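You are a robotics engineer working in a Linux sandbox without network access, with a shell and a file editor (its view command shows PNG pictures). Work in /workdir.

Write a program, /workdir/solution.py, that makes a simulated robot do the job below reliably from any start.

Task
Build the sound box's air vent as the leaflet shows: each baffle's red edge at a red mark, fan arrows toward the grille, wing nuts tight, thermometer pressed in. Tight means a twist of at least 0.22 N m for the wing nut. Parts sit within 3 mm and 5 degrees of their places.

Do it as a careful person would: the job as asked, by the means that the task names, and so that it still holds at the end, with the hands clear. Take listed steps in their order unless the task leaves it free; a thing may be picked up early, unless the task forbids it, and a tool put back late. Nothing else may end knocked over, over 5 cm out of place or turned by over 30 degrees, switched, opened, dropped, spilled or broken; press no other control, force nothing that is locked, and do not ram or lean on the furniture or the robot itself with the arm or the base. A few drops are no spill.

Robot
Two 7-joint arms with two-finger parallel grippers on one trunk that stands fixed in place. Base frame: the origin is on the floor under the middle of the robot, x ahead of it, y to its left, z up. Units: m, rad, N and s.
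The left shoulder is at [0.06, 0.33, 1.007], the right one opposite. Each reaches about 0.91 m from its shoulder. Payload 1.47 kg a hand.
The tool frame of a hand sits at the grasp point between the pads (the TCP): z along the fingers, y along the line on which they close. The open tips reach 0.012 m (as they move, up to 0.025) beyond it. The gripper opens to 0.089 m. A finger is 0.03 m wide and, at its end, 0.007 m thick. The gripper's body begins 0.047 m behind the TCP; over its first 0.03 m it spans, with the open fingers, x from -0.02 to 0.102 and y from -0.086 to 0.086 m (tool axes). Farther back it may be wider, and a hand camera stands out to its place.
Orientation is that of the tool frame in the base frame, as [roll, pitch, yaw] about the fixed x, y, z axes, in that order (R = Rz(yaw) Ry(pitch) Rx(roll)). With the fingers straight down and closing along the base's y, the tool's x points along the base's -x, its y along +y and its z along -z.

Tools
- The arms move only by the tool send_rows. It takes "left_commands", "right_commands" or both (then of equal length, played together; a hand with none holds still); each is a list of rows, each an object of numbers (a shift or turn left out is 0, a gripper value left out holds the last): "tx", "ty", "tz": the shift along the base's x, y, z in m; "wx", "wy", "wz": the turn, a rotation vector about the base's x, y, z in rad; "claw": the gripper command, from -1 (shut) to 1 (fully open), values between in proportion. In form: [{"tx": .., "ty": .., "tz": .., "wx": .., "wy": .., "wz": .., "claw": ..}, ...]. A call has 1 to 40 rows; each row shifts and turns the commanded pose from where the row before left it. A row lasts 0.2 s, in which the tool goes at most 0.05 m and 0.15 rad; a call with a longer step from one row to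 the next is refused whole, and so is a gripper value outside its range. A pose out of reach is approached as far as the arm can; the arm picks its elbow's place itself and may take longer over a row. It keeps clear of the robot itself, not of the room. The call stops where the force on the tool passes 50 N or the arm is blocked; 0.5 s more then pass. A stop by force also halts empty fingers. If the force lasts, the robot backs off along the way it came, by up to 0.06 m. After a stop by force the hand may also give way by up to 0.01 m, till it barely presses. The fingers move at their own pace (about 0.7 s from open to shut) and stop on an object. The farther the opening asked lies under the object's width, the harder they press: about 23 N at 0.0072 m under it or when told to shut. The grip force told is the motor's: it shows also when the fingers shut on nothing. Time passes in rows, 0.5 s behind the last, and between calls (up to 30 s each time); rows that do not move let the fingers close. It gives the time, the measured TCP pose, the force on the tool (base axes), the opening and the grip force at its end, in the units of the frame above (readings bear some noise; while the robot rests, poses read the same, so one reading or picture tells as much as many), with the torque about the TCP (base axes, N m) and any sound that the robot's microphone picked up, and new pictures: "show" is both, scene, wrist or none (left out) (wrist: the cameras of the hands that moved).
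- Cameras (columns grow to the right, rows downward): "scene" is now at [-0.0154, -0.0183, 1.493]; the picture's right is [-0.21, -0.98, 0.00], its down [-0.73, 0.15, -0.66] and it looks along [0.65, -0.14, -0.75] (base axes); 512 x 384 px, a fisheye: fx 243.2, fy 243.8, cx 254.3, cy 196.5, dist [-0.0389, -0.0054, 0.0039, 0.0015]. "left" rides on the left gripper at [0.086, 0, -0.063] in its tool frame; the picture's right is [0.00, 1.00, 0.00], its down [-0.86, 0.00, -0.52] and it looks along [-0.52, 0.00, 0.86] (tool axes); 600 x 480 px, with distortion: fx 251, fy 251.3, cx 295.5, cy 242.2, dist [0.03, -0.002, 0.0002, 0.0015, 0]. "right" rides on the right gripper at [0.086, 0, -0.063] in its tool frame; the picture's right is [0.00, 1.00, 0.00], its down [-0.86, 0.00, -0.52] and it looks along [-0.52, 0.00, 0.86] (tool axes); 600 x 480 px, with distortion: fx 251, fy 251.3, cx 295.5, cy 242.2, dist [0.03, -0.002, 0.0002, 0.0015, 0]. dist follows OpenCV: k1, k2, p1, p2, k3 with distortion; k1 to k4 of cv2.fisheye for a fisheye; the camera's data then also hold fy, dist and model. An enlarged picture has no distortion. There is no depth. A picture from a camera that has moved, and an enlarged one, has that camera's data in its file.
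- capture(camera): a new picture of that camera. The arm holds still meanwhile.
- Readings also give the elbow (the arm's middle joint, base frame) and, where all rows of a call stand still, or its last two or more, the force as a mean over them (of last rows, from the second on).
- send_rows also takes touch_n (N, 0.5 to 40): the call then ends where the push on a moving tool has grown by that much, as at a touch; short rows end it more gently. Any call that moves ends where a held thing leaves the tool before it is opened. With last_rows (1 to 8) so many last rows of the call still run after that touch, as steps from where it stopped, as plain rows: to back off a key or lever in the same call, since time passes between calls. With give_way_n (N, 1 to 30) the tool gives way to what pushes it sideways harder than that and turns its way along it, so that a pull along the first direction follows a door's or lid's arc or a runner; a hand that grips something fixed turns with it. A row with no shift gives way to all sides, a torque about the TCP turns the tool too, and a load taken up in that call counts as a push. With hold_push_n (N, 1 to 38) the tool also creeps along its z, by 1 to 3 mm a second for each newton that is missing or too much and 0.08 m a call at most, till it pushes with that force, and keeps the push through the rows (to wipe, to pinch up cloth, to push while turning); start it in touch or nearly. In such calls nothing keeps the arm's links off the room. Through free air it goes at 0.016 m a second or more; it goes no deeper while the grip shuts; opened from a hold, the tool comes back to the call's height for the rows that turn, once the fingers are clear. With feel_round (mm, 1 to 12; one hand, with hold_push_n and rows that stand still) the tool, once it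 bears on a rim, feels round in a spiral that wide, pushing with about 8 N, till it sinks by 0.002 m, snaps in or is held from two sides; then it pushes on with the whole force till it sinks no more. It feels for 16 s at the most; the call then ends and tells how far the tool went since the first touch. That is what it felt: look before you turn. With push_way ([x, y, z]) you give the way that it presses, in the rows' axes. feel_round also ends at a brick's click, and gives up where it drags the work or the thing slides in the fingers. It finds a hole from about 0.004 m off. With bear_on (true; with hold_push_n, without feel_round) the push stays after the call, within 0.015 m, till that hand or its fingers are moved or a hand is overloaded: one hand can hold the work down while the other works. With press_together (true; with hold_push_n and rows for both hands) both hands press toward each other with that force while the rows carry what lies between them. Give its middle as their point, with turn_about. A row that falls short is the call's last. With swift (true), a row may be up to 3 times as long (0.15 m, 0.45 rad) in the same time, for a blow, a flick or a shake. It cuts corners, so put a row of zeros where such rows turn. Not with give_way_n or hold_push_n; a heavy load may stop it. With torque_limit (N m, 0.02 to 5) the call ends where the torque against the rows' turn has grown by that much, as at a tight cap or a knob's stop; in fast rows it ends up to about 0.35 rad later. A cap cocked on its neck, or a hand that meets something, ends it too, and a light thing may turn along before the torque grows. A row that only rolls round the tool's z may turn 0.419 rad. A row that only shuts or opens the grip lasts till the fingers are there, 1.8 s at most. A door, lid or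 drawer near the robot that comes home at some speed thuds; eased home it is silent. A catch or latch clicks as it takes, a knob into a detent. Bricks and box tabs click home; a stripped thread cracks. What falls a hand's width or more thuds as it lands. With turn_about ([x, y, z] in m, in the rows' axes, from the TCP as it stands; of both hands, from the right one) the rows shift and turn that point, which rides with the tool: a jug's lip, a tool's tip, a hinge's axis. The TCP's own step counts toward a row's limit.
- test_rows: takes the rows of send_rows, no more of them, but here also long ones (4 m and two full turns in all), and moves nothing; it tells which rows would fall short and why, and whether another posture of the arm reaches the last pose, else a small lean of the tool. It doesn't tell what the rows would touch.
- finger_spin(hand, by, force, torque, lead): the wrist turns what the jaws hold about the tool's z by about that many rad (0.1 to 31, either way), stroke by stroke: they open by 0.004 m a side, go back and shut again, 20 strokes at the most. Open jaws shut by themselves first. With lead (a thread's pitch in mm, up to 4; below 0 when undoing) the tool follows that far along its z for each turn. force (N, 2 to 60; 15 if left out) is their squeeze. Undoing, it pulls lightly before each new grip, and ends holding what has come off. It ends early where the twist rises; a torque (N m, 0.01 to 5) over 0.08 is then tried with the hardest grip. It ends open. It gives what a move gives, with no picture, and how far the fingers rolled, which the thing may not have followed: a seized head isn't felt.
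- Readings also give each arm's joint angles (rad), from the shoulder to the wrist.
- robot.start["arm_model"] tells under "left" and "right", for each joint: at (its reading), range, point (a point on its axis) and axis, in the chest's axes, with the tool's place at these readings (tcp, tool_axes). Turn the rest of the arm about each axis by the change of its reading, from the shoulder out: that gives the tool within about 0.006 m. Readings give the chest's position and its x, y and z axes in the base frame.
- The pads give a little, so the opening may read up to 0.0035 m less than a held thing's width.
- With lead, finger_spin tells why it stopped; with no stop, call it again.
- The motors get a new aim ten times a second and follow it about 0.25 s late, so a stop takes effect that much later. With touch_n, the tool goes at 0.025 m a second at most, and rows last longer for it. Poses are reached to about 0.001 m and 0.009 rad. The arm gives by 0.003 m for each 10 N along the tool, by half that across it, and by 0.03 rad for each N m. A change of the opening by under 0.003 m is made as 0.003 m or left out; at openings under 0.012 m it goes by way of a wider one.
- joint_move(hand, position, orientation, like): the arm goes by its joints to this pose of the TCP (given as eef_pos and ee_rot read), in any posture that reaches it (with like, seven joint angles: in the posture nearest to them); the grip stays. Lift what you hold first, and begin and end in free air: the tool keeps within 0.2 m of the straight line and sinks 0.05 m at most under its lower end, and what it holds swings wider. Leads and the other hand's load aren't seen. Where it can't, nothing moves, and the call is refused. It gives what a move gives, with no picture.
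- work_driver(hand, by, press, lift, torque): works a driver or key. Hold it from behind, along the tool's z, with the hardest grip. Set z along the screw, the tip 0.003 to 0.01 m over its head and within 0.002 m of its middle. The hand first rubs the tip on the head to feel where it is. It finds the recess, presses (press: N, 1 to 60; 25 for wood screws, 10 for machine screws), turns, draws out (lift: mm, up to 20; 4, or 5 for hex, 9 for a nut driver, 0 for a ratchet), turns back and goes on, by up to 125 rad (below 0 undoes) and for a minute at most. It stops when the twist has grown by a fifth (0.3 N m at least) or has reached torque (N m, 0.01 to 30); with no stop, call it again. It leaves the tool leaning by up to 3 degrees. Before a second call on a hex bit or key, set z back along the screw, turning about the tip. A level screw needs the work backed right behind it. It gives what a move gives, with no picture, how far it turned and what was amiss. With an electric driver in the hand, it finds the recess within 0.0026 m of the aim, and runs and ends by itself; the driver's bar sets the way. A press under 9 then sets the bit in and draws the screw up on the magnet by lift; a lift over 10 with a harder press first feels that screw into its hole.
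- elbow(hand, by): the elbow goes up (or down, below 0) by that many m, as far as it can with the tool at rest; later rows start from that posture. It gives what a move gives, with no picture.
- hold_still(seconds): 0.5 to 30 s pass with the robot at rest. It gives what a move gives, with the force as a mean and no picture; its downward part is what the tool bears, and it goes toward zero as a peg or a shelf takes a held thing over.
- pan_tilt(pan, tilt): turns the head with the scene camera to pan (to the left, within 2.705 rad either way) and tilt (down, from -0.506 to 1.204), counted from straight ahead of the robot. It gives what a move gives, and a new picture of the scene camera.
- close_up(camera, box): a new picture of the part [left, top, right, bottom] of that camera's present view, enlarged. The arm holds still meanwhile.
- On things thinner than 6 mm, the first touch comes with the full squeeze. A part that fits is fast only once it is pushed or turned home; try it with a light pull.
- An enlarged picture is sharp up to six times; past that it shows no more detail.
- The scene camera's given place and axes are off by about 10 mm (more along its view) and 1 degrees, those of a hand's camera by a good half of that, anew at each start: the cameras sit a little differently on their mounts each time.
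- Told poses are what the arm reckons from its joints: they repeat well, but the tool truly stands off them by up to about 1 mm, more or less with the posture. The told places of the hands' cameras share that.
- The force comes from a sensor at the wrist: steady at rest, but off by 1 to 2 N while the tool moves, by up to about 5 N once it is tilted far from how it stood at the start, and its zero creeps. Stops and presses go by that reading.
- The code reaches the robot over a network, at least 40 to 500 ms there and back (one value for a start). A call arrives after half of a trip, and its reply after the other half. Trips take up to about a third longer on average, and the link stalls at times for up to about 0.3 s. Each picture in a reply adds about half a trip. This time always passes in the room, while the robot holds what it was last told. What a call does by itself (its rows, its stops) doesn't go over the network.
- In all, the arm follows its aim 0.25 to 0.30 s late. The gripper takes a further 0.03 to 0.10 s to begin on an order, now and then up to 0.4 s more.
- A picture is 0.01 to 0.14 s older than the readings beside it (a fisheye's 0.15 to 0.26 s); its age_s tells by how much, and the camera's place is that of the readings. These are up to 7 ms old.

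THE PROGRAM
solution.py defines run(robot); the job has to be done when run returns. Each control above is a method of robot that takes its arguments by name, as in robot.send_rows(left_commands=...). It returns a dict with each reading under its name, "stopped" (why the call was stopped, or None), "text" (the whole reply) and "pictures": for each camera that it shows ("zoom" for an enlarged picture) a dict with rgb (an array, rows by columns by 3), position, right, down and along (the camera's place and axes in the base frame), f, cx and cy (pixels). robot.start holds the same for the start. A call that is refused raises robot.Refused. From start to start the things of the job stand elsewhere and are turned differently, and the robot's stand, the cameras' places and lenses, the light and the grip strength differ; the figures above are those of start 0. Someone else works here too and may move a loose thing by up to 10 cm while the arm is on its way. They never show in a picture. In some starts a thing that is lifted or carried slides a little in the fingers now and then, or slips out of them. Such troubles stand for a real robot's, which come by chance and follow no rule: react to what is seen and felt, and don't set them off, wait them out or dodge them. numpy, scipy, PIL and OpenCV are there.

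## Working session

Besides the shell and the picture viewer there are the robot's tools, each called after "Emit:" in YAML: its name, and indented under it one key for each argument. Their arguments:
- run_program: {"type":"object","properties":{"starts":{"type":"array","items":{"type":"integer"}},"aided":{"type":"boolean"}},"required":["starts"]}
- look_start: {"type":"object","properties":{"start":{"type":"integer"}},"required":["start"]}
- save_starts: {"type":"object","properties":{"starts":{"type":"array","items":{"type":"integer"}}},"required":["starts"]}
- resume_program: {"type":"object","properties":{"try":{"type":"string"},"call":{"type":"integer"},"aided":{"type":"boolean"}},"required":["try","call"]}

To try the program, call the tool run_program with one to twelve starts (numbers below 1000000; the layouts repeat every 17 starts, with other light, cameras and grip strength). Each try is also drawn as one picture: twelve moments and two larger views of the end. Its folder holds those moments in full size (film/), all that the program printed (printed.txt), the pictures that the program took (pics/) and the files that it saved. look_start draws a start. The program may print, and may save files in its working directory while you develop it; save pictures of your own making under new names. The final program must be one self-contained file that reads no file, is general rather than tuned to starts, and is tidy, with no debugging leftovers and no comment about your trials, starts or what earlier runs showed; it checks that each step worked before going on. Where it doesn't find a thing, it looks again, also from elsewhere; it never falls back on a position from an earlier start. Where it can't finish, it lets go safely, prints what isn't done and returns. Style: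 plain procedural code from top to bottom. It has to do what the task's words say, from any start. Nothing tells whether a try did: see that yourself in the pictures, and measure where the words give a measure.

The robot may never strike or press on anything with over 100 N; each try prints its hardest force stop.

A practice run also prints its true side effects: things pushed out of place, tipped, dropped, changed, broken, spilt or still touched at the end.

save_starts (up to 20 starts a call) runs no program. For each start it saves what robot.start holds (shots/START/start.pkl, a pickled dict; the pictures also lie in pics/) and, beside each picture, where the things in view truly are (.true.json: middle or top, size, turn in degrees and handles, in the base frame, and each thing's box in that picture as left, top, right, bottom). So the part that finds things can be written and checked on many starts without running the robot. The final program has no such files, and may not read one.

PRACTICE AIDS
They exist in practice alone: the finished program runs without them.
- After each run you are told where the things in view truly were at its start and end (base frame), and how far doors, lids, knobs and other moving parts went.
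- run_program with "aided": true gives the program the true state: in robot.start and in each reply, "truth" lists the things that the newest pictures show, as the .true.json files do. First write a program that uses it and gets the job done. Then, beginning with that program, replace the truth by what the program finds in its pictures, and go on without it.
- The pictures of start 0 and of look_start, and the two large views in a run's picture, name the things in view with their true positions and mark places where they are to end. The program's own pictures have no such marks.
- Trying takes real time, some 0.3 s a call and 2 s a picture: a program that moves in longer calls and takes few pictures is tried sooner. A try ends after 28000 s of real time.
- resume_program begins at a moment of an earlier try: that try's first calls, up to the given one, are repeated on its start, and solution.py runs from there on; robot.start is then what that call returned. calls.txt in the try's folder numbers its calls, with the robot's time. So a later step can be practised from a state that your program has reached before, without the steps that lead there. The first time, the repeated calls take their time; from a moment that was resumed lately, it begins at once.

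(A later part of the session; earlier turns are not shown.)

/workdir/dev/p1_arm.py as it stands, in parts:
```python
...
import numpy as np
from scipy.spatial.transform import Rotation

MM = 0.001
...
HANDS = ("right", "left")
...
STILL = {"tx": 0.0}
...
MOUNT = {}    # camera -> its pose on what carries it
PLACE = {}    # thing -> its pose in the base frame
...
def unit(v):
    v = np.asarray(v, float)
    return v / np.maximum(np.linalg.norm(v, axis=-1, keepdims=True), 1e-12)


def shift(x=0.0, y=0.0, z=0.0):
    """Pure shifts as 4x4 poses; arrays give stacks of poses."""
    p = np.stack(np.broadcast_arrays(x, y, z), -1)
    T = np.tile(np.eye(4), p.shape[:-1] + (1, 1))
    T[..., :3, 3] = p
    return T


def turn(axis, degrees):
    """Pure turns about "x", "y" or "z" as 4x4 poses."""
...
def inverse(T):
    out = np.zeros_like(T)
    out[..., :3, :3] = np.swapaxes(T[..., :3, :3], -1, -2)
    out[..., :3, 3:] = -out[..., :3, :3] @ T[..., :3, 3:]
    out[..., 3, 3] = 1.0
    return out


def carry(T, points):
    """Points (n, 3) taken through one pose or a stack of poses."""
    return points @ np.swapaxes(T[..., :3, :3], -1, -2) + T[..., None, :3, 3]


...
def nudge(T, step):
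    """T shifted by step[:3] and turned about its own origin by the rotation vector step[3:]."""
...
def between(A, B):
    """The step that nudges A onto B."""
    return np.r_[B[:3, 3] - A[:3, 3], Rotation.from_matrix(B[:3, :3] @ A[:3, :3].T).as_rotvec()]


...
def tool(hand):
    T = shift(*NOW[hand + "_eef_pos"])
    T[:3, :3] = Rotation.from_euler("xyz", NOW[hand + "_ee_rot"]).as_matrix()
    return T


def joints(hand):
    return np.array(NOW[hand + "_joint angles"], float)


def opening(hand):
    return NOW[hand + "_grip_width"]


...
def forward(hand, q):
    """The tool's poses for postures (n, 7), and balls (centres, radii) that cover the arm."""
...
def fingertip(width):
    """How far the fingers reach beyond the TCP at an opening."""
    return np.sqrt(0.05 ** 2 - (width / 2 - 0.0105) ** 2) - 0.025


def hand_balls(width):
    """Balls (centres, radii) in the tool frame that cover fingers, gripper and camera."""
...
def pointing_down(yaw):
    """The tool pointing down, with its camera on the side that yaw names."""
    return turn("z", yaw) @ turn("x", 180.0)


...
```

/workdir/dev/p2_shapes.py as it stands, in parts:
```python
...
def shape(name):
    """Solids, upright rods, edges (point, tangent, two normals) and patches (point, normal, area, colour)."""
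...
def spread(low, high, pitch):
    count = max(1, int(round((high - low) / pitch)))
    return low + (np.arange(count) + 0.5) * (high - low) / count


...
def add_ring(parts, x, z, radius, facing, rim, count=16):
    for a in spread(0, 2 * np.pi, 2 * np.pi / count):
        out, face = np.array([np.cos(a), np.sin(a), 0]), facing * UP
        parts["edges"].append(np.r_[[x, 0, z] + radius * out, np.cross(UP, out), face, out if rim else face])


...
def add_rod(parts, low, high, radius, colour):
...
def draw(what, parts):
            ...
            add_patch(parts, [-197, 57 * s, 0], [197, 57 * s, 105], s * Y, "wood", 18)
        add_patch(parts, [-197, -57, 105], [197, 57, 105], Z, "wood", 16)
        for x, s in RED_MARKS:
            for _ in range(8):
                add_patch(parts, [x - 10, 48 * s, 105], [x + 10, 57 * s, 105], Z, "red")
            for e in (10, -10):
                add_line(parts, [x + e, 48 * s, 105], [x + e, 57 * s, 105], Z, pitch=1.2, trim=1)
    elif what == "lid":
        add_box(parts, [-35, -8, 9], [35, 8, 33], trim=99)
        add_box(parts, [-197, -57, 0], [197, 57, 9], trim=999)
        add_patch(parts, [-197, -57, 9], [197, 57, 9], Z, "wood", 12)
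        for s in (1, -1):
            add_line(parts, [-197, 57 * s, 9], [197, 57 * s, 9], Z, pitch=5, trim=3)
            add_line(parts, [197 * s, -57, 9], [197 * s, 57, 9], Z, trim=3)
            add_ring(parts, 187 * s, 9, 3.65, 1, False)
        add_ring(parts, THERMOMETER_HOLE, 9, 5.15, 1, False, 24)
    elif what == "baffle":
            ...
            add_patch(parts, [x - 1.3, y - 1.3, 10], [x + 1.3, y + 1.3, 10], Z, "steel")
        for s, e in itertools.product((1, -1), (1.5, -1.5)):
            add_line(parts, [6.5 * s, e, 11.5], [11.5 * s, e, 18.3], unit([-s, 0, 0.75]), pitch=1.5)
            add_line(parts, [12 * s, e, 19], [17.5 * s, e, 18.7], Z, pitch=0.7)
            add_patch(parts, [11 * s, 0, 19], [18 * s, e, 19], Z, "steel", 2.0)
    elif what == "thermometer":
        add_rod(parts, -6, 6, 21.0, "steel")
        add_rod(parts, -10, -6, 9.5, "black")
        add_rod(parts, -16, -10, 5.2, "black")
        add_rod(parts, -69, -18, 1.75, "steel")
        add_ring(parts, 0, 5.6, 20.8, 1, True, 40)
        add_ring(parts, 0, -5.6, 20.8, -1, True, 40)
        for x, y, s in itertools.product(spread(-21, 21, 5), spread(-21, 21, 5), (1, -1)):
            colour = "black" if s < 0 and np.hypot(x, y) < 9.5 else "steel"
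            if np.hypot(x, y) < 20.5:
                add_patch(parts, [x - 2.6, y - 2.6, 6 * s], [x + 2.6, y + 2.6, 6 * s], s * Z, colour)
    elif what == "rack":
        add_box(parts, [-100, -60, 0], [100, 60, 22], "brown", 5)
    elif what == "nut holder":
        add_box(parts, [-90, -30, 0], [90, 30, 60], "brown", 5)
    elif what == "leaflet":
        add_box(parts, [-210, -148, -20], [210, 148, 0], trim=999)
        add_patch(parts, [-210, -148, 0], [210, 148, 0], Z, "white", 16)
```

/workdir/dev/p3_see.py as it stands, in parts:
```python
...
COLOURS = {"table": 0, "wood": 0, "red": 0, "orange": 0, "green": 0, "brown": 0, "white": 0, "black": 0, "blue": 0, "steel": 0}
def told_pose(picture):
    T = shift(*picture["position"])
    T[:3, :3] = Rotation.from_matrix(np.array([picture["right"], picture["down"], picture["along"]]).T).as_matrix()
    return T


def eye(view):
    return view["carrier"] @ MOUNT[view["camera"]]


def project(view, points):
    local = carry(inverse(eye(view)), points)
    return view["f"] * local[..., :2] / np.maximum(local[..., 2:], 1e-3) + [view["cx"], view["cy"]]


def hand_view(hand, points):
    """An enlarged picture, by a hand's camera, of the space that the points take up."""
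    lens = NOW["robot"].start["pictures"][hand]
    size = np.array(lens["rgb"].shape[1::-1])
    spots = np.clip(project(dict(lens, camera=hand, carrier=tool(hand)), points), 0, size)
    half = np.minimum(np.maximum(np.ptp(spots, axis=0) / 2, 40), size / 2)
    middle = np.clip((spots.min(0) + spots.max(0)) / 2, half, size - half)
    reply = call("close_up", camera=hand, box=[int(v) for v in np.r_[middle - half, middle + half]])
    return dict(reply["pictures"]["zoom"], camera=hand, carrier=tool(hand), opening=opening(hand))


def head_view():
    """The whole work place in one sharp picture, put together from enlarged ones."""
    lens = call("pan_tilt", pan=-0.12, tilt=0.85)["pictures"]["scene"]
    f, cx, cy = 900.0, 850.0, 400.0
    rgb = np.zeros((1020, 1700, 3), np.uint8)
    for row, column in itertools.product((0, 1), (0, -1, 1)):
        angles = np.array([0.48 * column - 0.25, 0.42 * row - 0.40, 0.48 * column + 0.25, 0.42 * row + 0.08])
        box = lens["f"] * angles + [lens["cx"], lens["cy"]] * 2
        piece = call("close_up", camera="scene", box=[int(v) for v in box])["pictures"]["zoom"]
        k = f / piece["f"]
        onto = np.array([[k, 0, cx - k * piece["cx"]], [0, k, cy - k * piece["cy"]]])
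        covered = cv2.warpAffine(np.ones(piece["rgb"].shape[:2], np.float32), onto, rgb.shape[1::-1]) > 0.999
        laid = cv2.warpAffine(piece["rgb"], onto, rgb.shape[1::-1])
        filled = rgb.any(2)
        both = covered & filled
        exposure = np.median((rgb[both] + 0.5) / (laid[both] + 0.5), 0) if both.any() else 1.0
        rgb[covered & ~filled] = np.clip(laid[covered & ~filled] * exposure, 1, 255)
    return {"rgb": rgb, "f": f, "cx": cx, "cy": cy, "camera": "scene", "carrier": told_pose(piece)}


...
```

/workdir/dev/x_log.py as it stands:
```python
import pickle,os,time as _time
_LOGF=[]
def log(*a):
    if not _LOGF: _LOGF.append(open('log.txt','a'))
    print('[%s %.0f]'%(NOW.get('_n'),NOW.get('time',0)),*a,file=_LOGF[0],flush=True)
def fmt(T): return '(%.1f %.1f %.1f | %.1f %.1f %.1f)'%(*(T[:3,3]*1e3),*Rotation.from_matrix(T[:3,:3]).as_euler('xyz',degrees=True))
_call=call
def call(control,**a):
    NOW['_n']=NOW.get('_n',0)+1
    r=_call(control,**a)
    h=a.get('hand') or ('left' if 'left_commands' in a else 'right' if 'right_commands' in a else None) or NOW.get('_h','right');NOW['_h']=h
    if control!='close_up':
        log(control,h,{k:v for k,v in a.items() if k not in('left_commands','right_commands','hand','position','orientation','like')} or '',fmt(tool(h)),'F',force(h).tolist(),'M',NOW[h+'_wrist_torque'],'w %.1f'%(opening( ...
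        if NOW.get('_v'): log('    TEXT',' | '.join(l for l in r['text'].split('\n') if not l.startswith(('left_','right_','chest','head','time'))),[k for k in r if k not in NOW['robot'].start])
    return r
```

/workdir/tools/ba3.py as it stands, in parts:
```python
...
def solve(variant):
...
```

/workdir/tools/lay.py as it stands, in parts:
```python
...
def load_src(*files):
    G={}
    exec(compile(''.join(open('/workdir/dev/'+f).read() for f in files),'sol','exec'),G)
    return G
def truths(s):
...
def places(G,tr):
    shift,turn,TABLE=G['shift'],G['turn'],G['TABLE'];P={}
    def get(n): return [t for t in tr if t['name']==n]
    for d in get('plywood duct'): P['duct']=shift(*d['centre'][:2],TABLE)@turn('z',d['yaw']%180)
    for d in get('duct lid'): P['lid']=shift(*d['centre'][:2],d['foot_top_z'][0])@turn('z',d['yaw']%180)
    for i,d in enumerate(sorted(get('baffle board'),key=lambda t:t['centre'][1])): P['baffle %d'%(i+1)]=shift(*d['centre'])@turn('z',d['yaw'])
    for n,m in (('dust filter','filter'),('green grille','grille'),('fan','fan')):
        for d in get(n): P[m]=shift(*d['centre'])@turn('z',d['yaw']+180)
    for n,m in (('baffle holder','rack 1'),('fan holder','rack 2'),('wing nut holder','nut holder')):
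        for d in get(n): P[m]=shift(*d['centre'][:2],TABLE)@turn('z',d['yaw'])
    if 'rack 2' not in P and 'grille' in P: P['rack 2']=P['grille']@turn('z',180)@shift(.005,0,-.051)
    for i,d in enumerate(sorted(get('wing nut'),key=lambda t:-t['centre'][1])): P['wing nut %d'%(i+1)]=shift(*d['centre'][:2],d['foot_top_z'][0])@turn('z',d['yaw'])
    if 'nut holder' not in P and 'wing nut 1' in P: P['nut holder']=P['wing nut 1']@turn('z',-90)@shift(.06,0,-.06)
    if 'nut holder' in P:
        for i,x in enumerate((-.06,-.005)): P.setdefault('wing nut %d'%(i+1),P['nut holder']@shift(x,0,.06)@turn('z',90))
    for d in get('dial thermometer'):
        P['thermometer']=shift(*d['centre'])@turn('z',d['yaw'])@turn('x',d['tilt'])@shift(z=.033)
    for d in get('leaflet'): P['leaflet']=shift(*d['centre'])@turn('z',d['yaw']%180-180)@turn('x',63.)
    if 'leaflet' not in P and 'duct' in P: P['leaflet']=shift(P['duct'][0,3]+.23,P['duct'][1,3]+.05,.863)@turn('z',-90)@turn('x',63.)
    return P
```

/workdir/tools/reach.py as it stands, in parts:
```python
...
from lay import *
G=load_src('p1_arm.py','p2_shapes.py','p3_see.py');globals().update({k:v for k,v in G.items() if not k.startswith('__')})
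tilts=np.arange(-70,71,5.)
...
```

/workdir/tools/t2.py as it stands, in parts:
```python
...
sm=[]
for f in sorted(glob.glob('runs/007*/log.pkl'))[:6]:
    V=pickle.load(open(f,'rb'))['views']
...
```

View /workdir/pics/m.png

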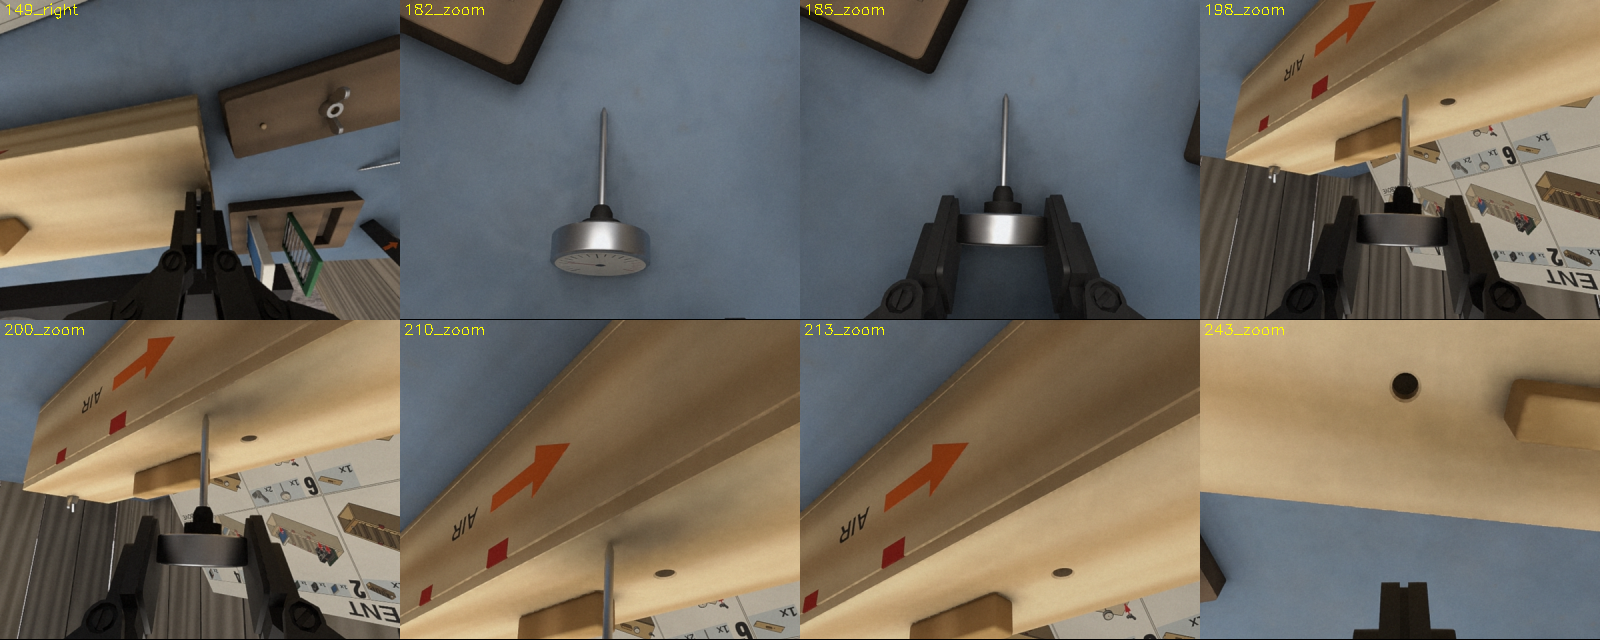

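```bash
cd /workdir
python - <<'E'
s=open('dev/p3_see.py').read()
s=s.replace('''    return dict(reply["pictures"]["zoom"], camera=hand, carrier=tool(hand), opening=opening(hand))
''','''    return dict(reply["pictures"]["zoom"], camera=hand, carrier=tool(hand), arms=arms_now())
''').replace('''"camera": "scene", "carrier": told_pose(piece)}''','''"camera": "scene", "carrier": told_pose(piece), "arms": arms_now()}''').replace('''def hand_view(hand''','''def arms_now():
    return {hand: (tool(hand), opening(hand), joints(hand)) for hand in HANDS}


def hand_view(hand''')
open('dev/p3_see.py','w').write(s)
s=open('dev/p2_shapes.py').read()
s=s.replace("[-35, -8, 9], [35, 8, 33]","[-35, -9, 9], [35, 9, 33]")
open('dev/p2_shapes.py','w').write(s)
s=open('dev/x_log.py').read()
s=s.replace("r.get('sound')","r.get('heard')")
open('dev/x_log.py','w').write(s)
E
cat > dev/p4_edges.py <<'E'
# ---------------------------------------------------------------- fitting a shape to the edges in pictures

def behind(boxes, T, points, origin, margin):
    """Which points are hidden from an origin by boxes that stand at T."""
    points, origin = carry(inverse(T), points), carry(inverse(T), origin[None])
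    grown = boxes + np.array([[-margin], [margin]])
    share = (grown - points[:, None, None]) / (origin - points + 1e-9)[:, None, None]
    enter, leave = share.min(2).max(2), share.max(2).min(2)
    return ((enter < leave) & (leave > 0) & (enter < 1)).any(1)


def finger_boxes(width):
    half, tip = width / 2 / MM, fingertip(width) / MM
    boxes = np.array([[[-15, half, tip - 38], [15, half + 7, tip]], [[-9, half, tip - 38], [9, half + 13, tip - 9]],
                      [[-17, half + 1, -60], [17, half + 28, tip - 34]], [[-30, 0, -110], [30, half + 45, -42]]])
    return np.sort(np.r_[boxes, boxes * [1, -1, 1]], axis=1) * MM


def in_sight(name, T, view, points):
    """Which of a thing's points lie in the picture with nothing known in front of them."""
    origin, points = eye(view)[:3, 3], carry(T, points)
    spots = project(view, points)
    seen = np.all((spots > 4) & (spots < np.array(view["rgb"].shape[1::-1]) - 5), 1)
    seen &= ~behind(shape(name)["screens"], T, points, origin, -0.3 * MM)
    for other, place in PLACE.items():
        if other != name and other != "leaflet":
            seen[seen] = ~behind(shape(other)["screens"], place, points[seen], origin, -0.3 * MM)
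    for hand, (pose, width, q) in view["arms"].items():
        seen[seen] = ~behind(finger_boxes(width), pose, points[seen], origin, 0.6 * MM)
        if hand != view["camera"]:
            _, centres, radii = forward(hand, q)
            palm, sizes = hand_balls(width)
            centres, radii = np.r_[centres[0], carry(pose, palm[sizes > 0.018])], np.r_[radii, sizes[sizes > 0.018]]
            along = np.clip(unit(points - origin) @ (centres - origin).T, 0, np.linalg.norm(points - origin, axis=1)[:, None])
            nearest = origin + along[..., None] * unit(points - origin)[:, None]
            seen &= np.all(np.linalg.norm(nearest - centres, axis=2) > radii, 1)
    return seen


def outline(name, T, view):
    """The points of a thing's edges that a picture should show, and the edges' normals in the picture."""
    origin = carry(inverse(T), eye(view)[None, :3, 3])[0]
    edges = shape(name)["edges"]
    a, b = (np.sum((origin - edges[:, :3]) * edges[:, k:k + 3], 1) for k in (6, 9))
    sharp = np.linalg.norm(edges[:, 6:9], axis=1) > 0.9
    lines = [edges[(a * b < 0) | (sharp & (a > 0)), :6]]
    for (low, high, radius), side in itertools.product(shape(name)["rods"], (1, -1)):
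        if np.hypot(*origin[:2]) > 1.2 * radius:
            angle = np.arctan2(origin[1], origin[0]) + side * np.arccos(radius / np.hypot(*origin[:2]))
            lines.append([[radius * np.cos(angle), radius * np.sin(angle), z, 0, 0, 1] for z in spread(low, high, 2 * MM)])
    lines = np.concatenate(lines)
    lines = lines[in_sight(name, T, view, lines[:, :3])]
    run = unit(project(view, carry(T, lines[:, :3] + 0.1 * MM * lines[:, 3:])) - project(view, carry(T, lines[:, :3])))
    return lines[:, :3], run[:, ::-1] * [1, -1]


def across(view, T, points, normals):
    """Where edge points fall in the picture, counted along the edges' normals."""
    return np.sum(project(view, carry(T, points)) * normals, -1)


def tolerance(view, T, points):
    """By how many pixels a true edge may miss its place in the shape."""
    return np.hypot(0.5, 0.25 * MM * view["f"] / carry(inverse(eye(view)) @ T, points)[:, 2])


def edge_strength(view, T, points, normals, reach):
    """How clearly the picture shows an edge of the right direction, pixel by pixel to both sides of each point."""
    if "slopes" not in view:
        smooth = cv2.GaussianBlur(np.log(view["rgb"].astype(np.float32) + 20.0), (0, 0), 1.0)
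        smooth -= 0.5 * smooth.mean(2, keepdims=True)
        view["slopes"] = [cv2.Sobel(smooth, -1, k, 1 - k, scale=0.125) for k in (1, 0)]
    run = normals[:, None, ::-1] * [1, -1]
    line = project(view, carry(T, points))[:, None] + np.arange(-reach, reach + 1)[:, None] * normals[:, None]
    dx, dy = (np.mean([cv2.remap(slope, (line + k * run).astype(np.float32), None, cv2.INTER_LINEAR)
                       for k in (-2, 0, 2)], 0) for slope in view["slopes"])
    nx, ny = normals.T[:, :, None, None]
    return np.maximum(np.linalg.norm(dx * nx + dy * ny, axis=2) - 1.5 * np.linalg.norm(dx * ny - dy * nx, axis=2), 0)


def peaks_of(strength):
    """The worth (0 to 1) of each peak of edge strength, and its offset from the middle to a part of a pixel."""
    before, here, after = strength[:, :-2], strength[:, 1:-1], strength[:, 2:]
    worth = ((here > before) & (here >= after)) * here ** 2 / (here ** 2 + 0.008 ** 2 + 0.01 * here)
    part = 0.5 * (after - before) / np.maximum(2 * here - before - after, 1e-9)
    return worth, np.arange(here.shape[1]) - here.shape[1] // 2 + np.clip(part, -0.5, 0.5)


def matches(name, T, view, slack):
    """Edge points, their normals, where the nearest clear edges lie, their worth and their tolerance."""
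    points, normals = outline(name, T, view)
    if not len(points):
        return points, normals, np.zeros(0), np.zeros(0), np.zeros(0)
    sigma = tolerance(view, T, points)
    worth, offset = peaks_of(edge_strength(view, T, points, normals, int(2.5 * slack * sigma.max()) + 2))
    best = np.arange(len(points)), np.argmax(worth * np.exp(-0.5 * (offset / (slack * sigma[:, None])) ** 2), 1)
    return points, normals, across(view, T, points, normals) + offset[best], worth[best], sigma


def play(mm, degrees, frame=np.eye(4)):
    """The likely steps by which a pose may be off: shifts along and turns about a frame's axes."""
    sizes = np.r_[np.broadcast_to(mm, 3) * MM, np.radians(np.broadcast_to(degrees, 3))]
    return (sizes[:, None] * np.kron(np.eye(2), frame[:3, :3].T))[sizes > 0]


def snap(name, T, views, steps):
    """The mix of steps with which most of a thing's edges fall on edges of the pictures."""
    lines = []
    for view in views:
        points, normals = outline(name, T, view)
        if len(points):
            rate = (across(view, nudge(T, 0.01 * steps), points, normals) - across(view, T, points, normals)) / 0.01
            scale = np.linalg.norm(rate, axis=0).mean()
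            worth, _ = peaks_of(edge_strength(view, T, points, normals, int(min(4 * scale + 6, 200))))
            lines.append((rate, scale, tolerance(view, T, points).mean(), worth))
    chance = np.random.default_rng(0)
    best = np.zeros((1, len(steps)))
    for scatter in (1.3, 0.5, 0.25, 0.12, 0.06, 0.03):
        mixes = np.r_[best, best[np.arange(1500) % len(best)] + scatter * chance.normal(size=(1500, len(steps)))]
        score = -0.5 * np.sum(mixes ** 2, 1)
        for rate, scale, sigma, worth in lines:
            width = max(sigma, 0.15 * scatter * scale)
            wide = np.max([np.roll(worth, k, 1) * np.exp(-0.5 * (k / width) ** 2)
                           for k in range(-int(2 * width + 1), int(2 * width + 2))], 0)
            wide[:, [0, -1]] = 0
            index = np.clip(mixes @ rate + worth.shape[1] / 2, 0, worth.shape[1] - 1).astype(int)
            score += wide[np.arange(len(wide)), index].sum(1)
        best = mixes[np.argsort(-score)[:int(4 + 30 * scatter)]]
    return best[0]


def fit(name, T, views, steps):
    """The pose near T at which a thing's edges fit the pictures, and the share of them that do."""
    mix, share = snap(name, T, views, steps), 0.0
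    for slack in (3.0, 2.0, 1.5, 1.2):
        pose = nudge(T, mix @ steps)
        normal, pull, hits = np.eye(len(steps)), -mix, []
        for view in views:
            points, normals, found, worth, sigma = matches(name, pose, view, slack)
            here = across(view, pose, points, normals)
            rate = (across(view, nudge(T, mix @ steps + 0.01 * steps), points, normals) - here) / (0.01 * sigma)
            miss = (found - here) / sigma
            weight = 0.3 * worth / (1 + (miss / slack) ** 2) ** 2
            normal, pull = normal + (rate * weight) @ rate.T, pull + rate @ (weight * miss)
            hits += list((worth > 0.25) & (np.abs(miss) < 2.0))
        mix = mix + np.linalg.solve(normal, pull)
        share = np.sum(hits) / max(len(hits), 20)
    return nudge(T, mix @ steps), share


def anchor(view, name, mm, degrees):
    """Corrects a picture's viewpoint so that it shows a thing where that is known to be."""
    seen, share = fit(name, PLACE[name], [view], play(mm, degrees))
    if share > 0.5:
        view["carrier"] = PLACE[name] @ inverse(seen) @ view["carrier"]
    return share > 0.5


def mount_misses(x, hand, mount, duct, views, found):
    MOUNT[hand], PLACE["duct"] = nudge(mount, x[:6] @ play(5, 0.5)), nudge(duct, x[6:] @ play((20, 20, 0), (0, 0, 2)))
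    misses = [(across(view, PLACE["duct"], points, normals) - at) * np.sqrt(worth) / sigma
              for view, (points, normals, at, worth, sigma) in zip(views, found)]
    return np.concatenate(misses + [x])


def fit_mount(hand, views):
    """Finds how a hand's camera sits on it from pictures of the duct. Tells whether all of them agree."""
    mount, duct = MOUNT[hand], PLACE["duct"]
    poses = [fit("duct", duct, [view], play((12, 12, 4), (0.5, 0.5, 1.5)))[0] for view in views]
    x = np.zeros(9)
    for slack in (1.5, 3.0, 2.0):
        found = [matches("duct", T, view, slack) for T, view in zip(poses, views)]
        x = least_squares(mount_misses, x, args=(hand, mount, duct, views, found), loss="soft_l1").x
        misses = mount_misses(x, hand, mount, duct, views, found)
        poses = [PLACE["duct"]] * len(views)
    shares = [fit("duct", PLACE["duct"], [view], play(0.3, 0.05))[1] for view in views]
    return min(shares), np.median(np.abs(misses)), x


E
sed -i 's/^from scipy.spatial.transform import Rotation/from scipy.optimize import least_squares\nfrom scipy.spatial.transform import Rotation/' dev/p1_arm.py
cat > tools/v1.py <<'E'
import sys,time;sys.path.insert(0,'tools')
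from lay import *
G=load_src('p1_arm.py','p2_shapes.py','p3_see.py','p4_edges.py');globals().update({k:v for k,v in G.items() if not k.startswith('__')})
rng=np.random.default_rng(1);OUT={}
for f in sorted(glob.glob('runs/007*/log.pkl')):
    L=pickle.load(open(f,'rb'));V=L['views'];MOUNT.update(L['mount'])
    for v in V: v['arms']={} if v['camera']=='scene' else {v['camera']:(v['carrier'],.0888,None)}
    P=places(G,L['truth']);PLACE.clear();PLACE.update(P);t=time.time();o=[]
    for h,vs in (('left',V[10:14]),('right',V[1:5])):
        PLACE['duct']=nudge(P['duct'],rng.normal(size=3)@play((12,12,0),(0,0,1)))
        sh,m,x=fit_mount(h,vs);e=between(P['duct'],PLACE['duct'])
        o.append('%.2f %.2f x%.1f e(%.1f %.1f %.1f)'%(sh,m,abs(x[:6]).max(),e[0]*1e3,e[1]*1e3,np.degrees(e[5])))
    seen,sh=fit('duct',PLACE['duct'],[V[0]],play(15,1));e=between(PLACE['duct'],seen);anchor(V[0],'duct',15,1)
    print(f[9:16],*o,'| head %.2f'%sh,np.round(e[:3]*1e3),np.round(np.degrees(e[3:]),1),'%.1fs'%(time.time()-t));o=[]
    for n,i in (('lid',5),('grille',6),('filter',6),('fan',7),('thermometer',8),('wing nut 1',9),('wing nut 2',9),('baffle 4',14),('baffle 3',14)):
        if n not in P: continue
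        pl=play((3,3,.3),(.3,.3,3));T,sh=fit(n,nudge(P[n],rng.normal(size=6)@pl*.7),[V[i]],pl);e=between(P[n],T);PLACE[n]=T if np.linalg.norm(e[:3])<.003 else P[n]
        o.append('%s %.2f(%.1f %.1f %.1f)'%(n[:3],sh,e[0]*1e3,e[1]*1e3,np.degrees(e[5])))
    print('    ',*o)
    for v in V: v.pop('slopes',0)
    pickle.dump(dict(views=V,place=dict(PLACE),mount=dict(MOUNT)),open(f.replace('log','cal'),'wb'))
E
OMP_NUM_THREADS=1 python tools/v1.py
```

```text
start17 0.98 0.42 x2.2 e(-0.7 -0.1 -0.3) 0.96 0.52 x1.4 e(1.0 -0.4 0.4) | head 0.73 [35. 16. 27.] [ 0.6 -1.6 -0.8] 3.0s
     lid 1.00(1.7 -0.6 -0.2) gri 0.90(0.3 -0.8 0.8) fil 0.95(0.8 -0.3 0.6) fan 1.00(-0.2 -1.8 0.7) the 0.80(0.4 -1.5 -1.2) win 1.00(0.8 -1.0 -0.0) win 1.00(1.3 -1.0 -0.2) baf 0.95(0.1 -0.2 -0.4) baf 0.86(-0.3 0.0 -0.1)
start19 0.98 0.39 x1.7 e(0.5 0.9 -0.4) 0.98 0.35 x1.5 e(-0.0 0.2 -0.2) | head 0.94 [1. 4. 4.] [ 0.2 -0.1 -0.2] 2.8s
     lid 1.00(0.1 -0.2 0.2) gri 1.00(0.6 -0.0 -0.3) fil 0.91(0.1 0.0 -0.4) fan 1.00(0.2 -0.2 -0.4) the 0.78(1.8 -0.2 -2.4) win 1.00(-0.3 -0.1 -0.3) win 1.00(-0.3 -0.5 -0.3) baf 0.86(0.3 0.7 0.3) baf 0.83(0.1 -0.3 0.4)
start20 0.98 0.47 x1.4 e(-1.1 0.1 -0.5) 0.96 0.41 x1.3 e(1.2 -0.2 0.1) | head 0.96 [-2. -6. -5.] [0.1 0.6 0. ] 2.4s
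     lid 1.00(1.2 0.4 -0.3) gri 0.97(0.8 -0.8 0.5) fil 0.93(0.6 0.2 0.5) fan 1.00(0.5 -1.4 0.2) the 0.80(1.1 -1.5 0.8) win 1.00(0.8 -0.7 -0.4) win 1.00(1.2 -1.3 -0.5) baf 1.00(-0.0 -0.7 -0.8) baf 0.86(-1.2 -1.0 -0.8)
start21 0.99 0.41 x1.4 e(-0.4 0.1 0.6) 0.98 0.36 x0.7 e(-0.3 0.7 0.5) | head 0.95 [ 4. 17. 29.] [ 1.9 -1.2 -0.4] 2.5s
     lid 1.00(-0.2 -0.3 -0.3) gri 1.00(0.2 0.0 0.2) fil 0.91(0.2 0.6 0.1) fan 1.00(0.0 0.1 -0.0) the 0.77(1.1 -0.9 -2.3) win 1.00(-0.2 0.2 -0.0) win 0.99(0.7 0.3 -0.0) baf 0.73(-2.6 -2.3 0.3) baf 0.98(0.7 -0.6 0.1)
start23 0.98 0.47 x1.3 e(-0.5 -0.1 -0.3) 0.97 0.48 x2.3 e(-0.6 0.3 -0.3) | head 0.96 [ 1. -0. -3.] [-0.9  0.1  0.8] 2.2s
     lid 0.97(0.1 -0.8 -0.1) gri 0.90(-0.4 0.7 -0.6) fil 0.90(-0.9 0.8 -0.7) fan 0.92(-0.5 0.2 -0.1) the 0.65(0.6 -0.3 0.3) win 1.00(0.0 0.0 0.1) win 0.99(-0.6 0.3 0.1) baf 0.94(0.4 0.8 0.3) baf 0.89(-0.0 -0.3 0.0)
start25 0.98 0.33 x1.2 e(-0.7 -0.5 0.1) 0.98 0.45 x1.4 e(-0.3 0.1 0.3) | head 0.97 [17. 22.  7.] [ 0.1 -0.5  1.1] 1.9s
     lid 0.98(0.6 -0.3 -0.1) gri 0.87(-3.4 0.6 -0.2) fil 0.94(0.6 1.2 -0.3) fan 1.00(0.3 0.9 -0.1) the 0.70(-0.1 1.0 0.5) win 0.99(0.4 0.9 -0.0) win 1.00(0.3 1.0 -0.1) baf 1.00(-0.3 -0.6 -0.4) baf 0.86(-0.7 -0.9 -0.3)
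start26 0.99 0.40 x1.0 e(-0.1 -0.1 -0.7) 0.97 0.57 x1.5 e(0.1 -1.7 -0.5) | head 0.95 [-5. 11.  6.] [ 1.  -0.2 -1. ] 2.6s
     lid 0.97(0.2 -1.0 -0.2) gri 0.93(-1.7 -1.6 -0.2) fil 0.88(-1.2 -1.1 -0.2) fan 0.92(-1.1 -1.0 -0.2) the 0.63(-0.8 -4.2 -3.9) win 1.00(-0.7 -1.1 -0.5) win 1.00(-0.2 -1.0 -0.6) baf 1.00(-0.5 0.6 -0.6) baf 0.91(-1.0 0.9 -0.5)
start28 0.98 0.37 x1.2 e(-0.5 0.3 -0.2) 0.98 0.31 x1.0 e(-0.6 -0.1 0.2) | head 0.94 [ -4.   7. -20.] [0.1 0.9 0.4] 2.2s
     lid 1.00(-0.3 -1.0 -0.2) gri 1.00(-0.2 -0.2 0.1) fil 0.97(-0.3 0.3 0.1) fan 1.00(-1.0 -0.3 0.4) the 0.39(1.8 2.0 6.9) win 1.00(-0.5 -0.2 0.3) win 1.00(-0.1 -0.2 0.3) baf 1.00(-0.3 0.0 -0.3) baf 0.92(-0.5 -0.5 -0.3)
start30 0.98 0.43 x0.8 e(-0.5 -0.3 0.1) 0.97 0.32 x0.9 e(-0.1 -0.8 0.1) | head 0.99 [ 3. -4.  6.] [-0.2 -0.5  0. ] 2.1s
     lid 0.97(-0.1 -0.5 -0.3) gri 1.00(-0.3 -0.6 -0.8) fil 0.88(0.1 -0.2 -0.8) fan 1.00(-1.5 -0.6 -0.1) the 0.11(-1.2 -2.5 1.0) win 0.99(-0.7 -0.9 -0.7) win 0.99(-0.4 -0.7 -0.7) baf 0.90(0.1 -0.8 -0.2) baf 0.80(-1.0 -0.3 -0.2)
start31 0.82 0.24 x0.7 e(0.3 -0.2 -0.2) 0.48 0.48 x1.6 e(-1.0 -4.7 -0.5) | head 0.82 [-0. -3. -5.] [-0.3 -0.1  0.1] 2.0s
     lid 0.38(10.7 -2.6 -0.4) gri 0.93(-1.8 -5.0 -0.8) fil 0.66(-1.6 1.0 -0.8) fan 0.50(-2.0 -1.7 -0.6) the 0.66(0.6 -4.4 -4.2) win 0.71(3.4 -5.0 0.0) win 0.44(0.7 -7.6 -4.6) baf 1.00(-0.4 -0.2 -0.1) baf 0.87(-0.1 -0.1 0.1)
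start33 0.97 0.30 x0.8 e(-1.5 -0.6 -0.6) 0.98 0.38 x1.6 e(-1.5 -0.9 0.0) | head 0.97 [16. -3. -8.] [-0.3  0.1 -0.4] 2.3s
     lid 0.98(-0.1 -0.0 0.2) gri 1.00(-0.1 -0.0 0.2) fil 0.92(-0.6 0.2 0.1) fan 1.00(-0.3 0.2 0.2) the 0.64(2.2 -4.7 5.1) win 1.00(-0.7 -0.2 0.4) win 1.00(-0.2 -0.2 0.6) baf 1.00(-0.0 -0.7 -0.5) baf 0.86(-0.9 -0.4 -0.7)
```

```bash
cd /workdir && cat >> tools/lay.py <<'E'
import cv2
def overlay(G,view,things,size=None,crop=None):
    im=view['rgb'][:,:,::-1].copy();K=2;im=cv2.resize(im,None,fx=K,fy=K,interpolation=cv2.INTER_CUBIC);allu=[]
    for n,T in things:
        p,nr,at,w,sg=G['matches'](n,T,view,1.2)
        if not len(p): continue
        u=G['project'](view,G['carry'](T,p));hit=(w>.25)&(abs(at-(u*nr).sum(1))<2*sg);allu.append(u)
        for a,h in zip((u+.5)*K-.5,hit): cv2.circle(im,tuple(int(x) for x in a*16),28,(0,255,0) if h else (255,0,255),-1,cv2.LINE_AA,4)
    if crop and allu:
        u=np.concatenate(allu[:1])*K;c=(u.min(0)+u.max(0))/2;r=int(np.ptp(u,axis=0).max()/2*crop)+10
        im=cv2.getRectSubPix(im,(int(2.5*r),2*r),tuple(float(x) for x in c))
    return cv2.resize(im,(size,size*4//5),interpolation=cv2.INTER_AREA) if size else im
def grid(ims,cols,out='pics/m.png'):
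    ims=ims+[ims[0]*0]*(-len(ims)%cols)
    cv2.imwrite(out,np.vstack([np.hstack(ims[i:i+cols]) for i in range(0,len(ims),cols)]))
def load_cal(G,s):
    L=pickle.load(open(f'/workdir/runs/007_start{s}/cal.pkl','rb'));G['MOUNT'].update(L['mount']);G['PLACE'].clear();G['PLACE'].update(L['place']);return L['views']
E
cat > tools/v2.py <<'E'
import sys,time;sys.path.insert(0,'tools')
from lay import *
G=load_src('p1_arm.py','p2_shapes.py','p3_see.py','p4_edges.py');globals().update({k:v for k,v in G.items() if not k.startswith('__')})
V=load_cal(G,31);ims=[overlay(G,V[i],[('duct',PLACE['duct'])],400) for i in (1,2,3,10)]
for s in (17,19,20,21,23,25,26,28,30,33):
    V=load_cal(G,s);n='thermometer';T,sh=fit(n,PLACE[n],[V[8]],play((5,5,.3),(.3,.3,6)));print(s,sh,between(PLACE[n],T).round(4),T[2,3],T[2,2])
    if s in (19,26,28,30): ims.append(overlay(G,V[8],[(n,T)],400,1.2))
grid(ims,4)
E
OMP_NUM_THREADS=1 python tools/v2.py
```

```text
17 0.7878787878787878 [-0.      0.     -0.     -0.0001  0.     -0.0001] 0.7515632850055612 0.29897422485559016
19 0.7819548872180451 [-0.     -0.      0.      0.0025 -0.0004  0.0002] 0.7516577723017933 0.29654277822872716
20 0.8045112781954887 [-0.     -0.      0.     -0.0026 -0.0025 -0.0011] 0.7514392532173662 0.3030615584212333
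21 0.7593984962406015 [ 0.      0.      0.      0.0017 -0.0033  0.0001] 0.7516170455882291 0.29996051447251193
23 0.6842105263157895 [-0.0003 -0.0001 -0.     -0.0009  0.0006 -0.022 ] 0.751154005565761 0.28616787479402395
25 0.696969696969697 [ 0.      0.      0.      0.0027 -0.0027  0.0004] 0.7517660411928475 0.2955542055379817
26 0.631578947368421 [-0.0008 -0.0042  0.     -0.0006 -0.0031 -0.0686] 0.7516582465008833 0.2954104973635239
28 0.6818181818181818 [-1.000e-03  3.200e-03  0.000e+00  1.000e-04 -2.000e-03  1.268e-01] 0.7516684335731201 0.29717435578243573
30 0.13559322033898305 [-0.0016 -0.0021 -0.     -0.0001  0.      0.0997] 0.751995826636456 0.2928358061615157
33 0.6893939393939394 [ 0.0025 -0.0045  0.     -0.0017  0.002   0.0902] 0.7516684376655945 0.29488151532021445
```

View /workdir/pics/m.png

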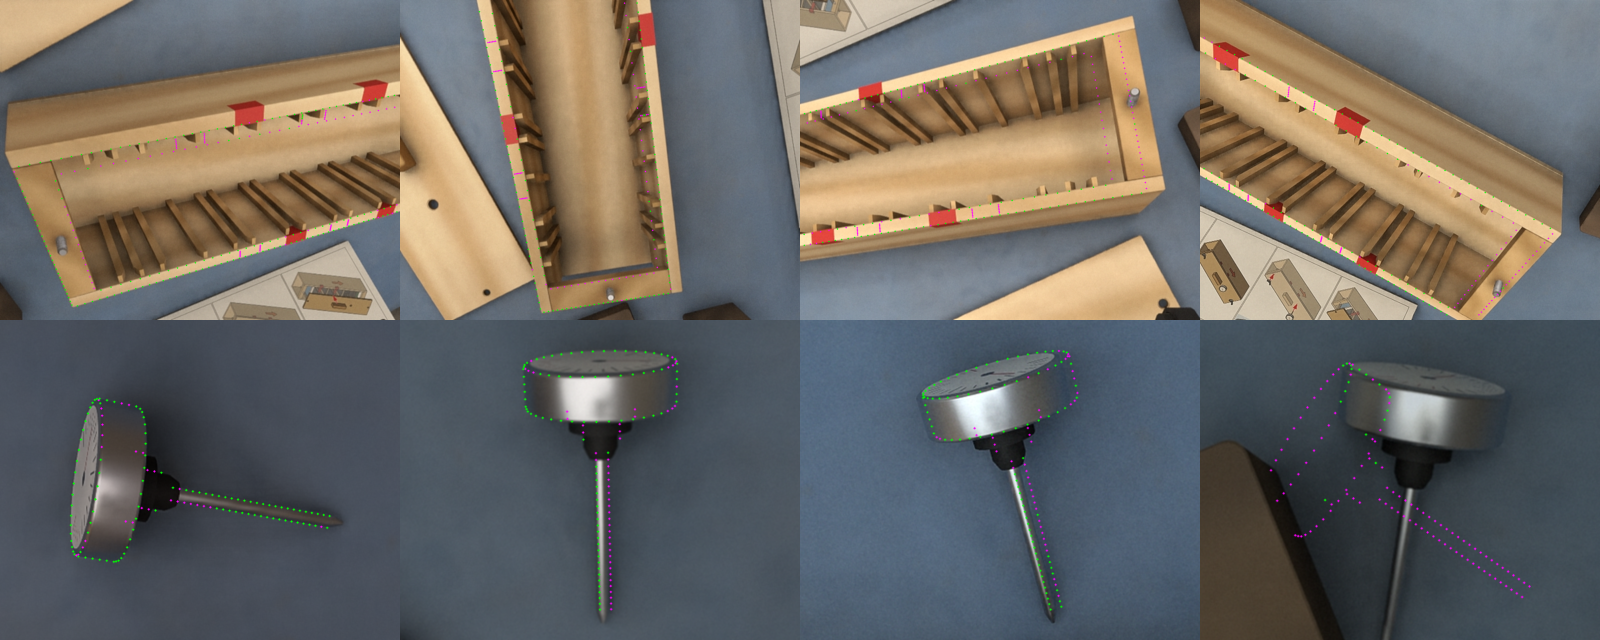

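```bash
cd /workdir && python - <<'E'
import sys;sys.path.insert(0,'tools')
from lay import *
for s in range(17): print(s,[(t['name'].split()[-1][:4],int(t['yaw'])) for t in truths(s) if t['name'] in('plywood duct','duct lid','baffle holder','fan holder','wing nut holder')],{int(t['yaw']) for t in truths(s) if 'board' in t['name']})
for f in sorted(glob.glob('runs/007*/log.pkl')):
    tr=pickle.load(open(f,'rb'))['truth'];n=[t['name'] for t in tr]
    print(f[9:16],[(t['name'],t['centre'],t['yaw']) for t in tr if n.count(t['name'])>{'baffle board':4,'wing nut':2}.get(t['name'],1)])
s=open('dev/p2_shapes.py').read()
s=s.replace('''        add_rod(parts, -16, -10, 5.2, "black")
''','''        add_rod(parts, -14, -10, 5.3, "black")
''').replace('''        add_ring(parts, 0, -5.6, 20.8, -1, True, 40)
''','''        add_ring(parts, 0, -5.6, 20.8, -1, True, 40)
        add_ring(parts, 0, -10, 9.4, -1, True, 16)
        add_ring(parts, 0, -18, 3.4, -1, True, 12)
        parts["screens"] += [[[-a, -b, -5], [a, b, 5]] for a, b in ((20, 5), (17.5, 11), (14.6, 14.6), (11, 17.5), (5, 20))]
''')
open('dev/p2_shapes.py','w').write(s)
s=open('dev/p4_edges.py').read()
s=s.replace("for z in spread(low, high, 2 * MM)])","for z in spread(low, high, min(2.5 * MM, (high - low) / 6))])")
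open('dev/p4_edges.py','w').write(s)
s=open('tools/lay.py').read()
s=s.replace("TABLE)@turn('z',d['yaw']%180)","TABLE)@turn('z',d['yaw']+180)").replace("[0])@turn('z',d['yaw']%180)","[0])@turn('z',d['yaw']+180)")
open('tools/lay.py','w').write(s)
E
OMP_NUM_THREADS=1 python tools/v1.py | grep -A1 start31
cat > tools/v3.py <<'E'
import sys,time;sys.path.insert(0,'tools')
from lay import *
G=load_src('p1_arm.py','p2_shapes.py','p3_see.py','p4_edges.py');globals().update({k:v for k,v in G.items() if not k.startswith('__')})
S={c:[] for c in COLOURS};names=list(COLOURS)
for s in (17,19,20,21,23,25,26,28,31,33):
    V=load_cal(G,s)
    for v in V:
        lg=np.log(cv2.blur(v['rgb'],(3,3))+4.);F=np.dstack([lg[...,0]-lg[...,1],lg[...,2]-lg[...,1],lg[...,1]])
        m=(F[...,1]-F[...,0]>0.1)&(F[...,0]>-0.35)&(F[...,2]>3.9)
        if m.mean()<.03: continue
        F-=np.median(F[m],0);S['table'].append(F[m][::200])
        o=(F[...,0]>.7)&(F[...,1]<-.55);S['orange'].append(F[o][::10])
        for n,T in PLACE.items():
            if n in('leaflet',): continue
            p=shape(n)['patches'];o=carry(inverse(T),eye(v)[None,:3,3]);p=p[(unit(o-p[:,:3])*p[:,3:6]).sum(1)>.3]
            p=p[in_sight(n,T,v,p[:,:3])];u=np.round(project(v,carry(T,p[:,:3]))).astype(int)
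            for k in set(p[:,7]): S[names[int(k)]].append(F[u[p[:,7]==k,1],u[p[:,7]==k,0]])
im=np.full((700,1400,3),255,np.uint8)
col=dict(table=(200,150,100),wood=(100,190,230),red=(0,0,255),orange=(0,128,255),green=(0,160,0),brown=(20,60,110),white=(200,200,200),black=(0,0,0),blue=(255,0,0),steel=(255,0,255))
for c,v in S.items():
    v=np.concatenate(v);print(c,len(v),*[np.percentile(v[:,k],(3,15,50,85,97)).round(2) for k in range(3)])
    for a in v[np.random.permutation(len(v))[:900]]:
        cv2.circle(im,(int(250+a[0]*230),int(300-a[1]*230)),1,col[c],-1);cv2.circle(im,(int(950+(a[0]-a[1])*150),int(250-a[2]*150)),1,col[c],-1)
cv2.imwrite('pics/m.png',im)
E
OMP_NUM_THREADS=1 python tools/v3.py
```

```text
0 [('duct', -92), ('lid', -94), ('hold', -119)] {-119}
1 [('duct', -87), ('lid', -91), ('hold', -78), ('hold', -89), ('hold', -82)] {-78}
2 [('duct', -104), ('lid', -90), ('hold', -114)] {-114}
3 [('duct', -72), ('lid', -93), ('hold', -84), ('hold', -79), ('hold', -77)] {-79}
4 [('duct', -93), ('lid', -91), ('hold', -61), ('hold', -90)] {-61}
5 [('duct', -79), ('lid', -88), ('hold', -93), ('hold', -93)] {-105}
6 [('duct', -74), ('lid', -93), ('hold', -91), ('hold', -95), ('hold', -84)] {-84}
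7 [('duct', -103), ('lid', -91), ('hold', -59)] {-59}
8 [('duct', -94), ('lid', -91), ('hold', -87), ('hold', -90)] {-62}
9 [('duct', -87), ('lid', -88), ('hold', -89), ('hold', -92)] {-98}
10 [('duct', -74), ('lid', -91), ('hold', -84), ('hold', -90), ('hold', -90)] {-84}
11 [('duct', -78), ('lid', -87), ('hold', -98), ('hold', -90), ('hold', -90)] {-98}
12 [('duct', -92), ('lid', -88), ('hold', -92), ('hold', -88), ('hold', -69)] {-92}
13 [('duct', -94), ('lid', -87), ('hold', -85)] {-70}
14 [('duct', 79), ('lid', 97), ('hold', -91), ('hold', -88)] {-91}
15 [('duct', -79), ('lid', -92), ('hold', -87), ('hold', -76), ('hold', -85)] {-87}
16 [('duct', -87), ('lid', -95), ('hold', -127), ('hold', -90), ('hold', -92)] {-127}
start17 []
start19 []
start20 []
start21 []
start23 []
start25 []
start26 []
start28 []
start30 []
start31 []
start33 []
start31 0.98 0.30 x0.8 e(0.3 -0.2 -0.2) 0.98 0.50 x2.3 e(0.5 -0.7 -0.8) | head 0.96 [-2. -7. -5.] [-0.3 -0.   0.3] 2.0s
     lid 0.98(-1.2 -0.1 -0.8) gri 1.00(-1.4 -0.8 -1.1) fil 0.91(-0.4 -0.4 -1.1) fan 1.00(-1.5 0.5 -0.9) the 0.74(-2.1 0.2 -4.2) win 1.00(-1.4 -1.0 -0.3) win 1.00(-1.2 -0.5 -0.3) baf 1.00(-0.4 -0.2 -0.0) baf 0.87(-0.1 -0.0 0.1)
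table 107833 [-0.03 -0.02  0.    0.02  0.04] [-0.03 -0.02  0.    0.01  0.03] [-0.35 -0.14  0.    0.09  0.16]
wood 27331 [0.22 0.25 0.29 0.35 0.47] [-0.58 -0.48 -0.4  -0.36 -0.32] [-0.6  -0.15  0.41  0.57  0.65]
red 5222 [1.01 1.13 1.23 1.33 1.38] [-0.34 -0.27 -0.23 -0.21 -0.19] [-0.75 -0.66 -0.56 -0.42 -0.31]
orange 6920 [0.72 0.79 0.9  0.96 1.  ] [-1.18 -1.1  -0.91 -0.67 -0.57] [-1.28 -0.66 -0.41 -0.06  0.  ]
green 870 [-0.49 -0.42 -0.31 -0.18  0.22] [-0.58 -0.54 -0.48 -0.37 -0.16] [-0.99 -0.67 -0.16  0.11  0.19]
brown 10683 [0.16 0.28 0.31 0.33 0.37] [-0.41 -0.36 -0.32 -0.28 -0.15] [-1.3  -0.95 -0.5  -0.25 -0.11]
white 1089 [-0.25  0.14  0.16  0.19  0.21] [-0.23 -0.21 -0.19 -0.17  0.16] [-0.35  0.08  0.64  0.75  0.84]
black 4128 [0.01 0.11 0.15 0.23 0.56] [-0.42 -0.19 -0.13 -0.07  0.  ] [-2.1  -1.66 -1.01 -0.42 -0.06]
blue 187 [-0.31 -0.3  -0.27 -0.15  0.31] [-0.32  0.12  0.19  0.22  0.23] [-0.77 -0.58 -0.37 -0.26 -0.08]
steel 2701 [-0.01  0.05  0.13  0.19  0.25] [-0.24 -0.19 -0.12 -0.03  0.02] [-0.74 -0.39 -0.1   0.78  0.94]
```

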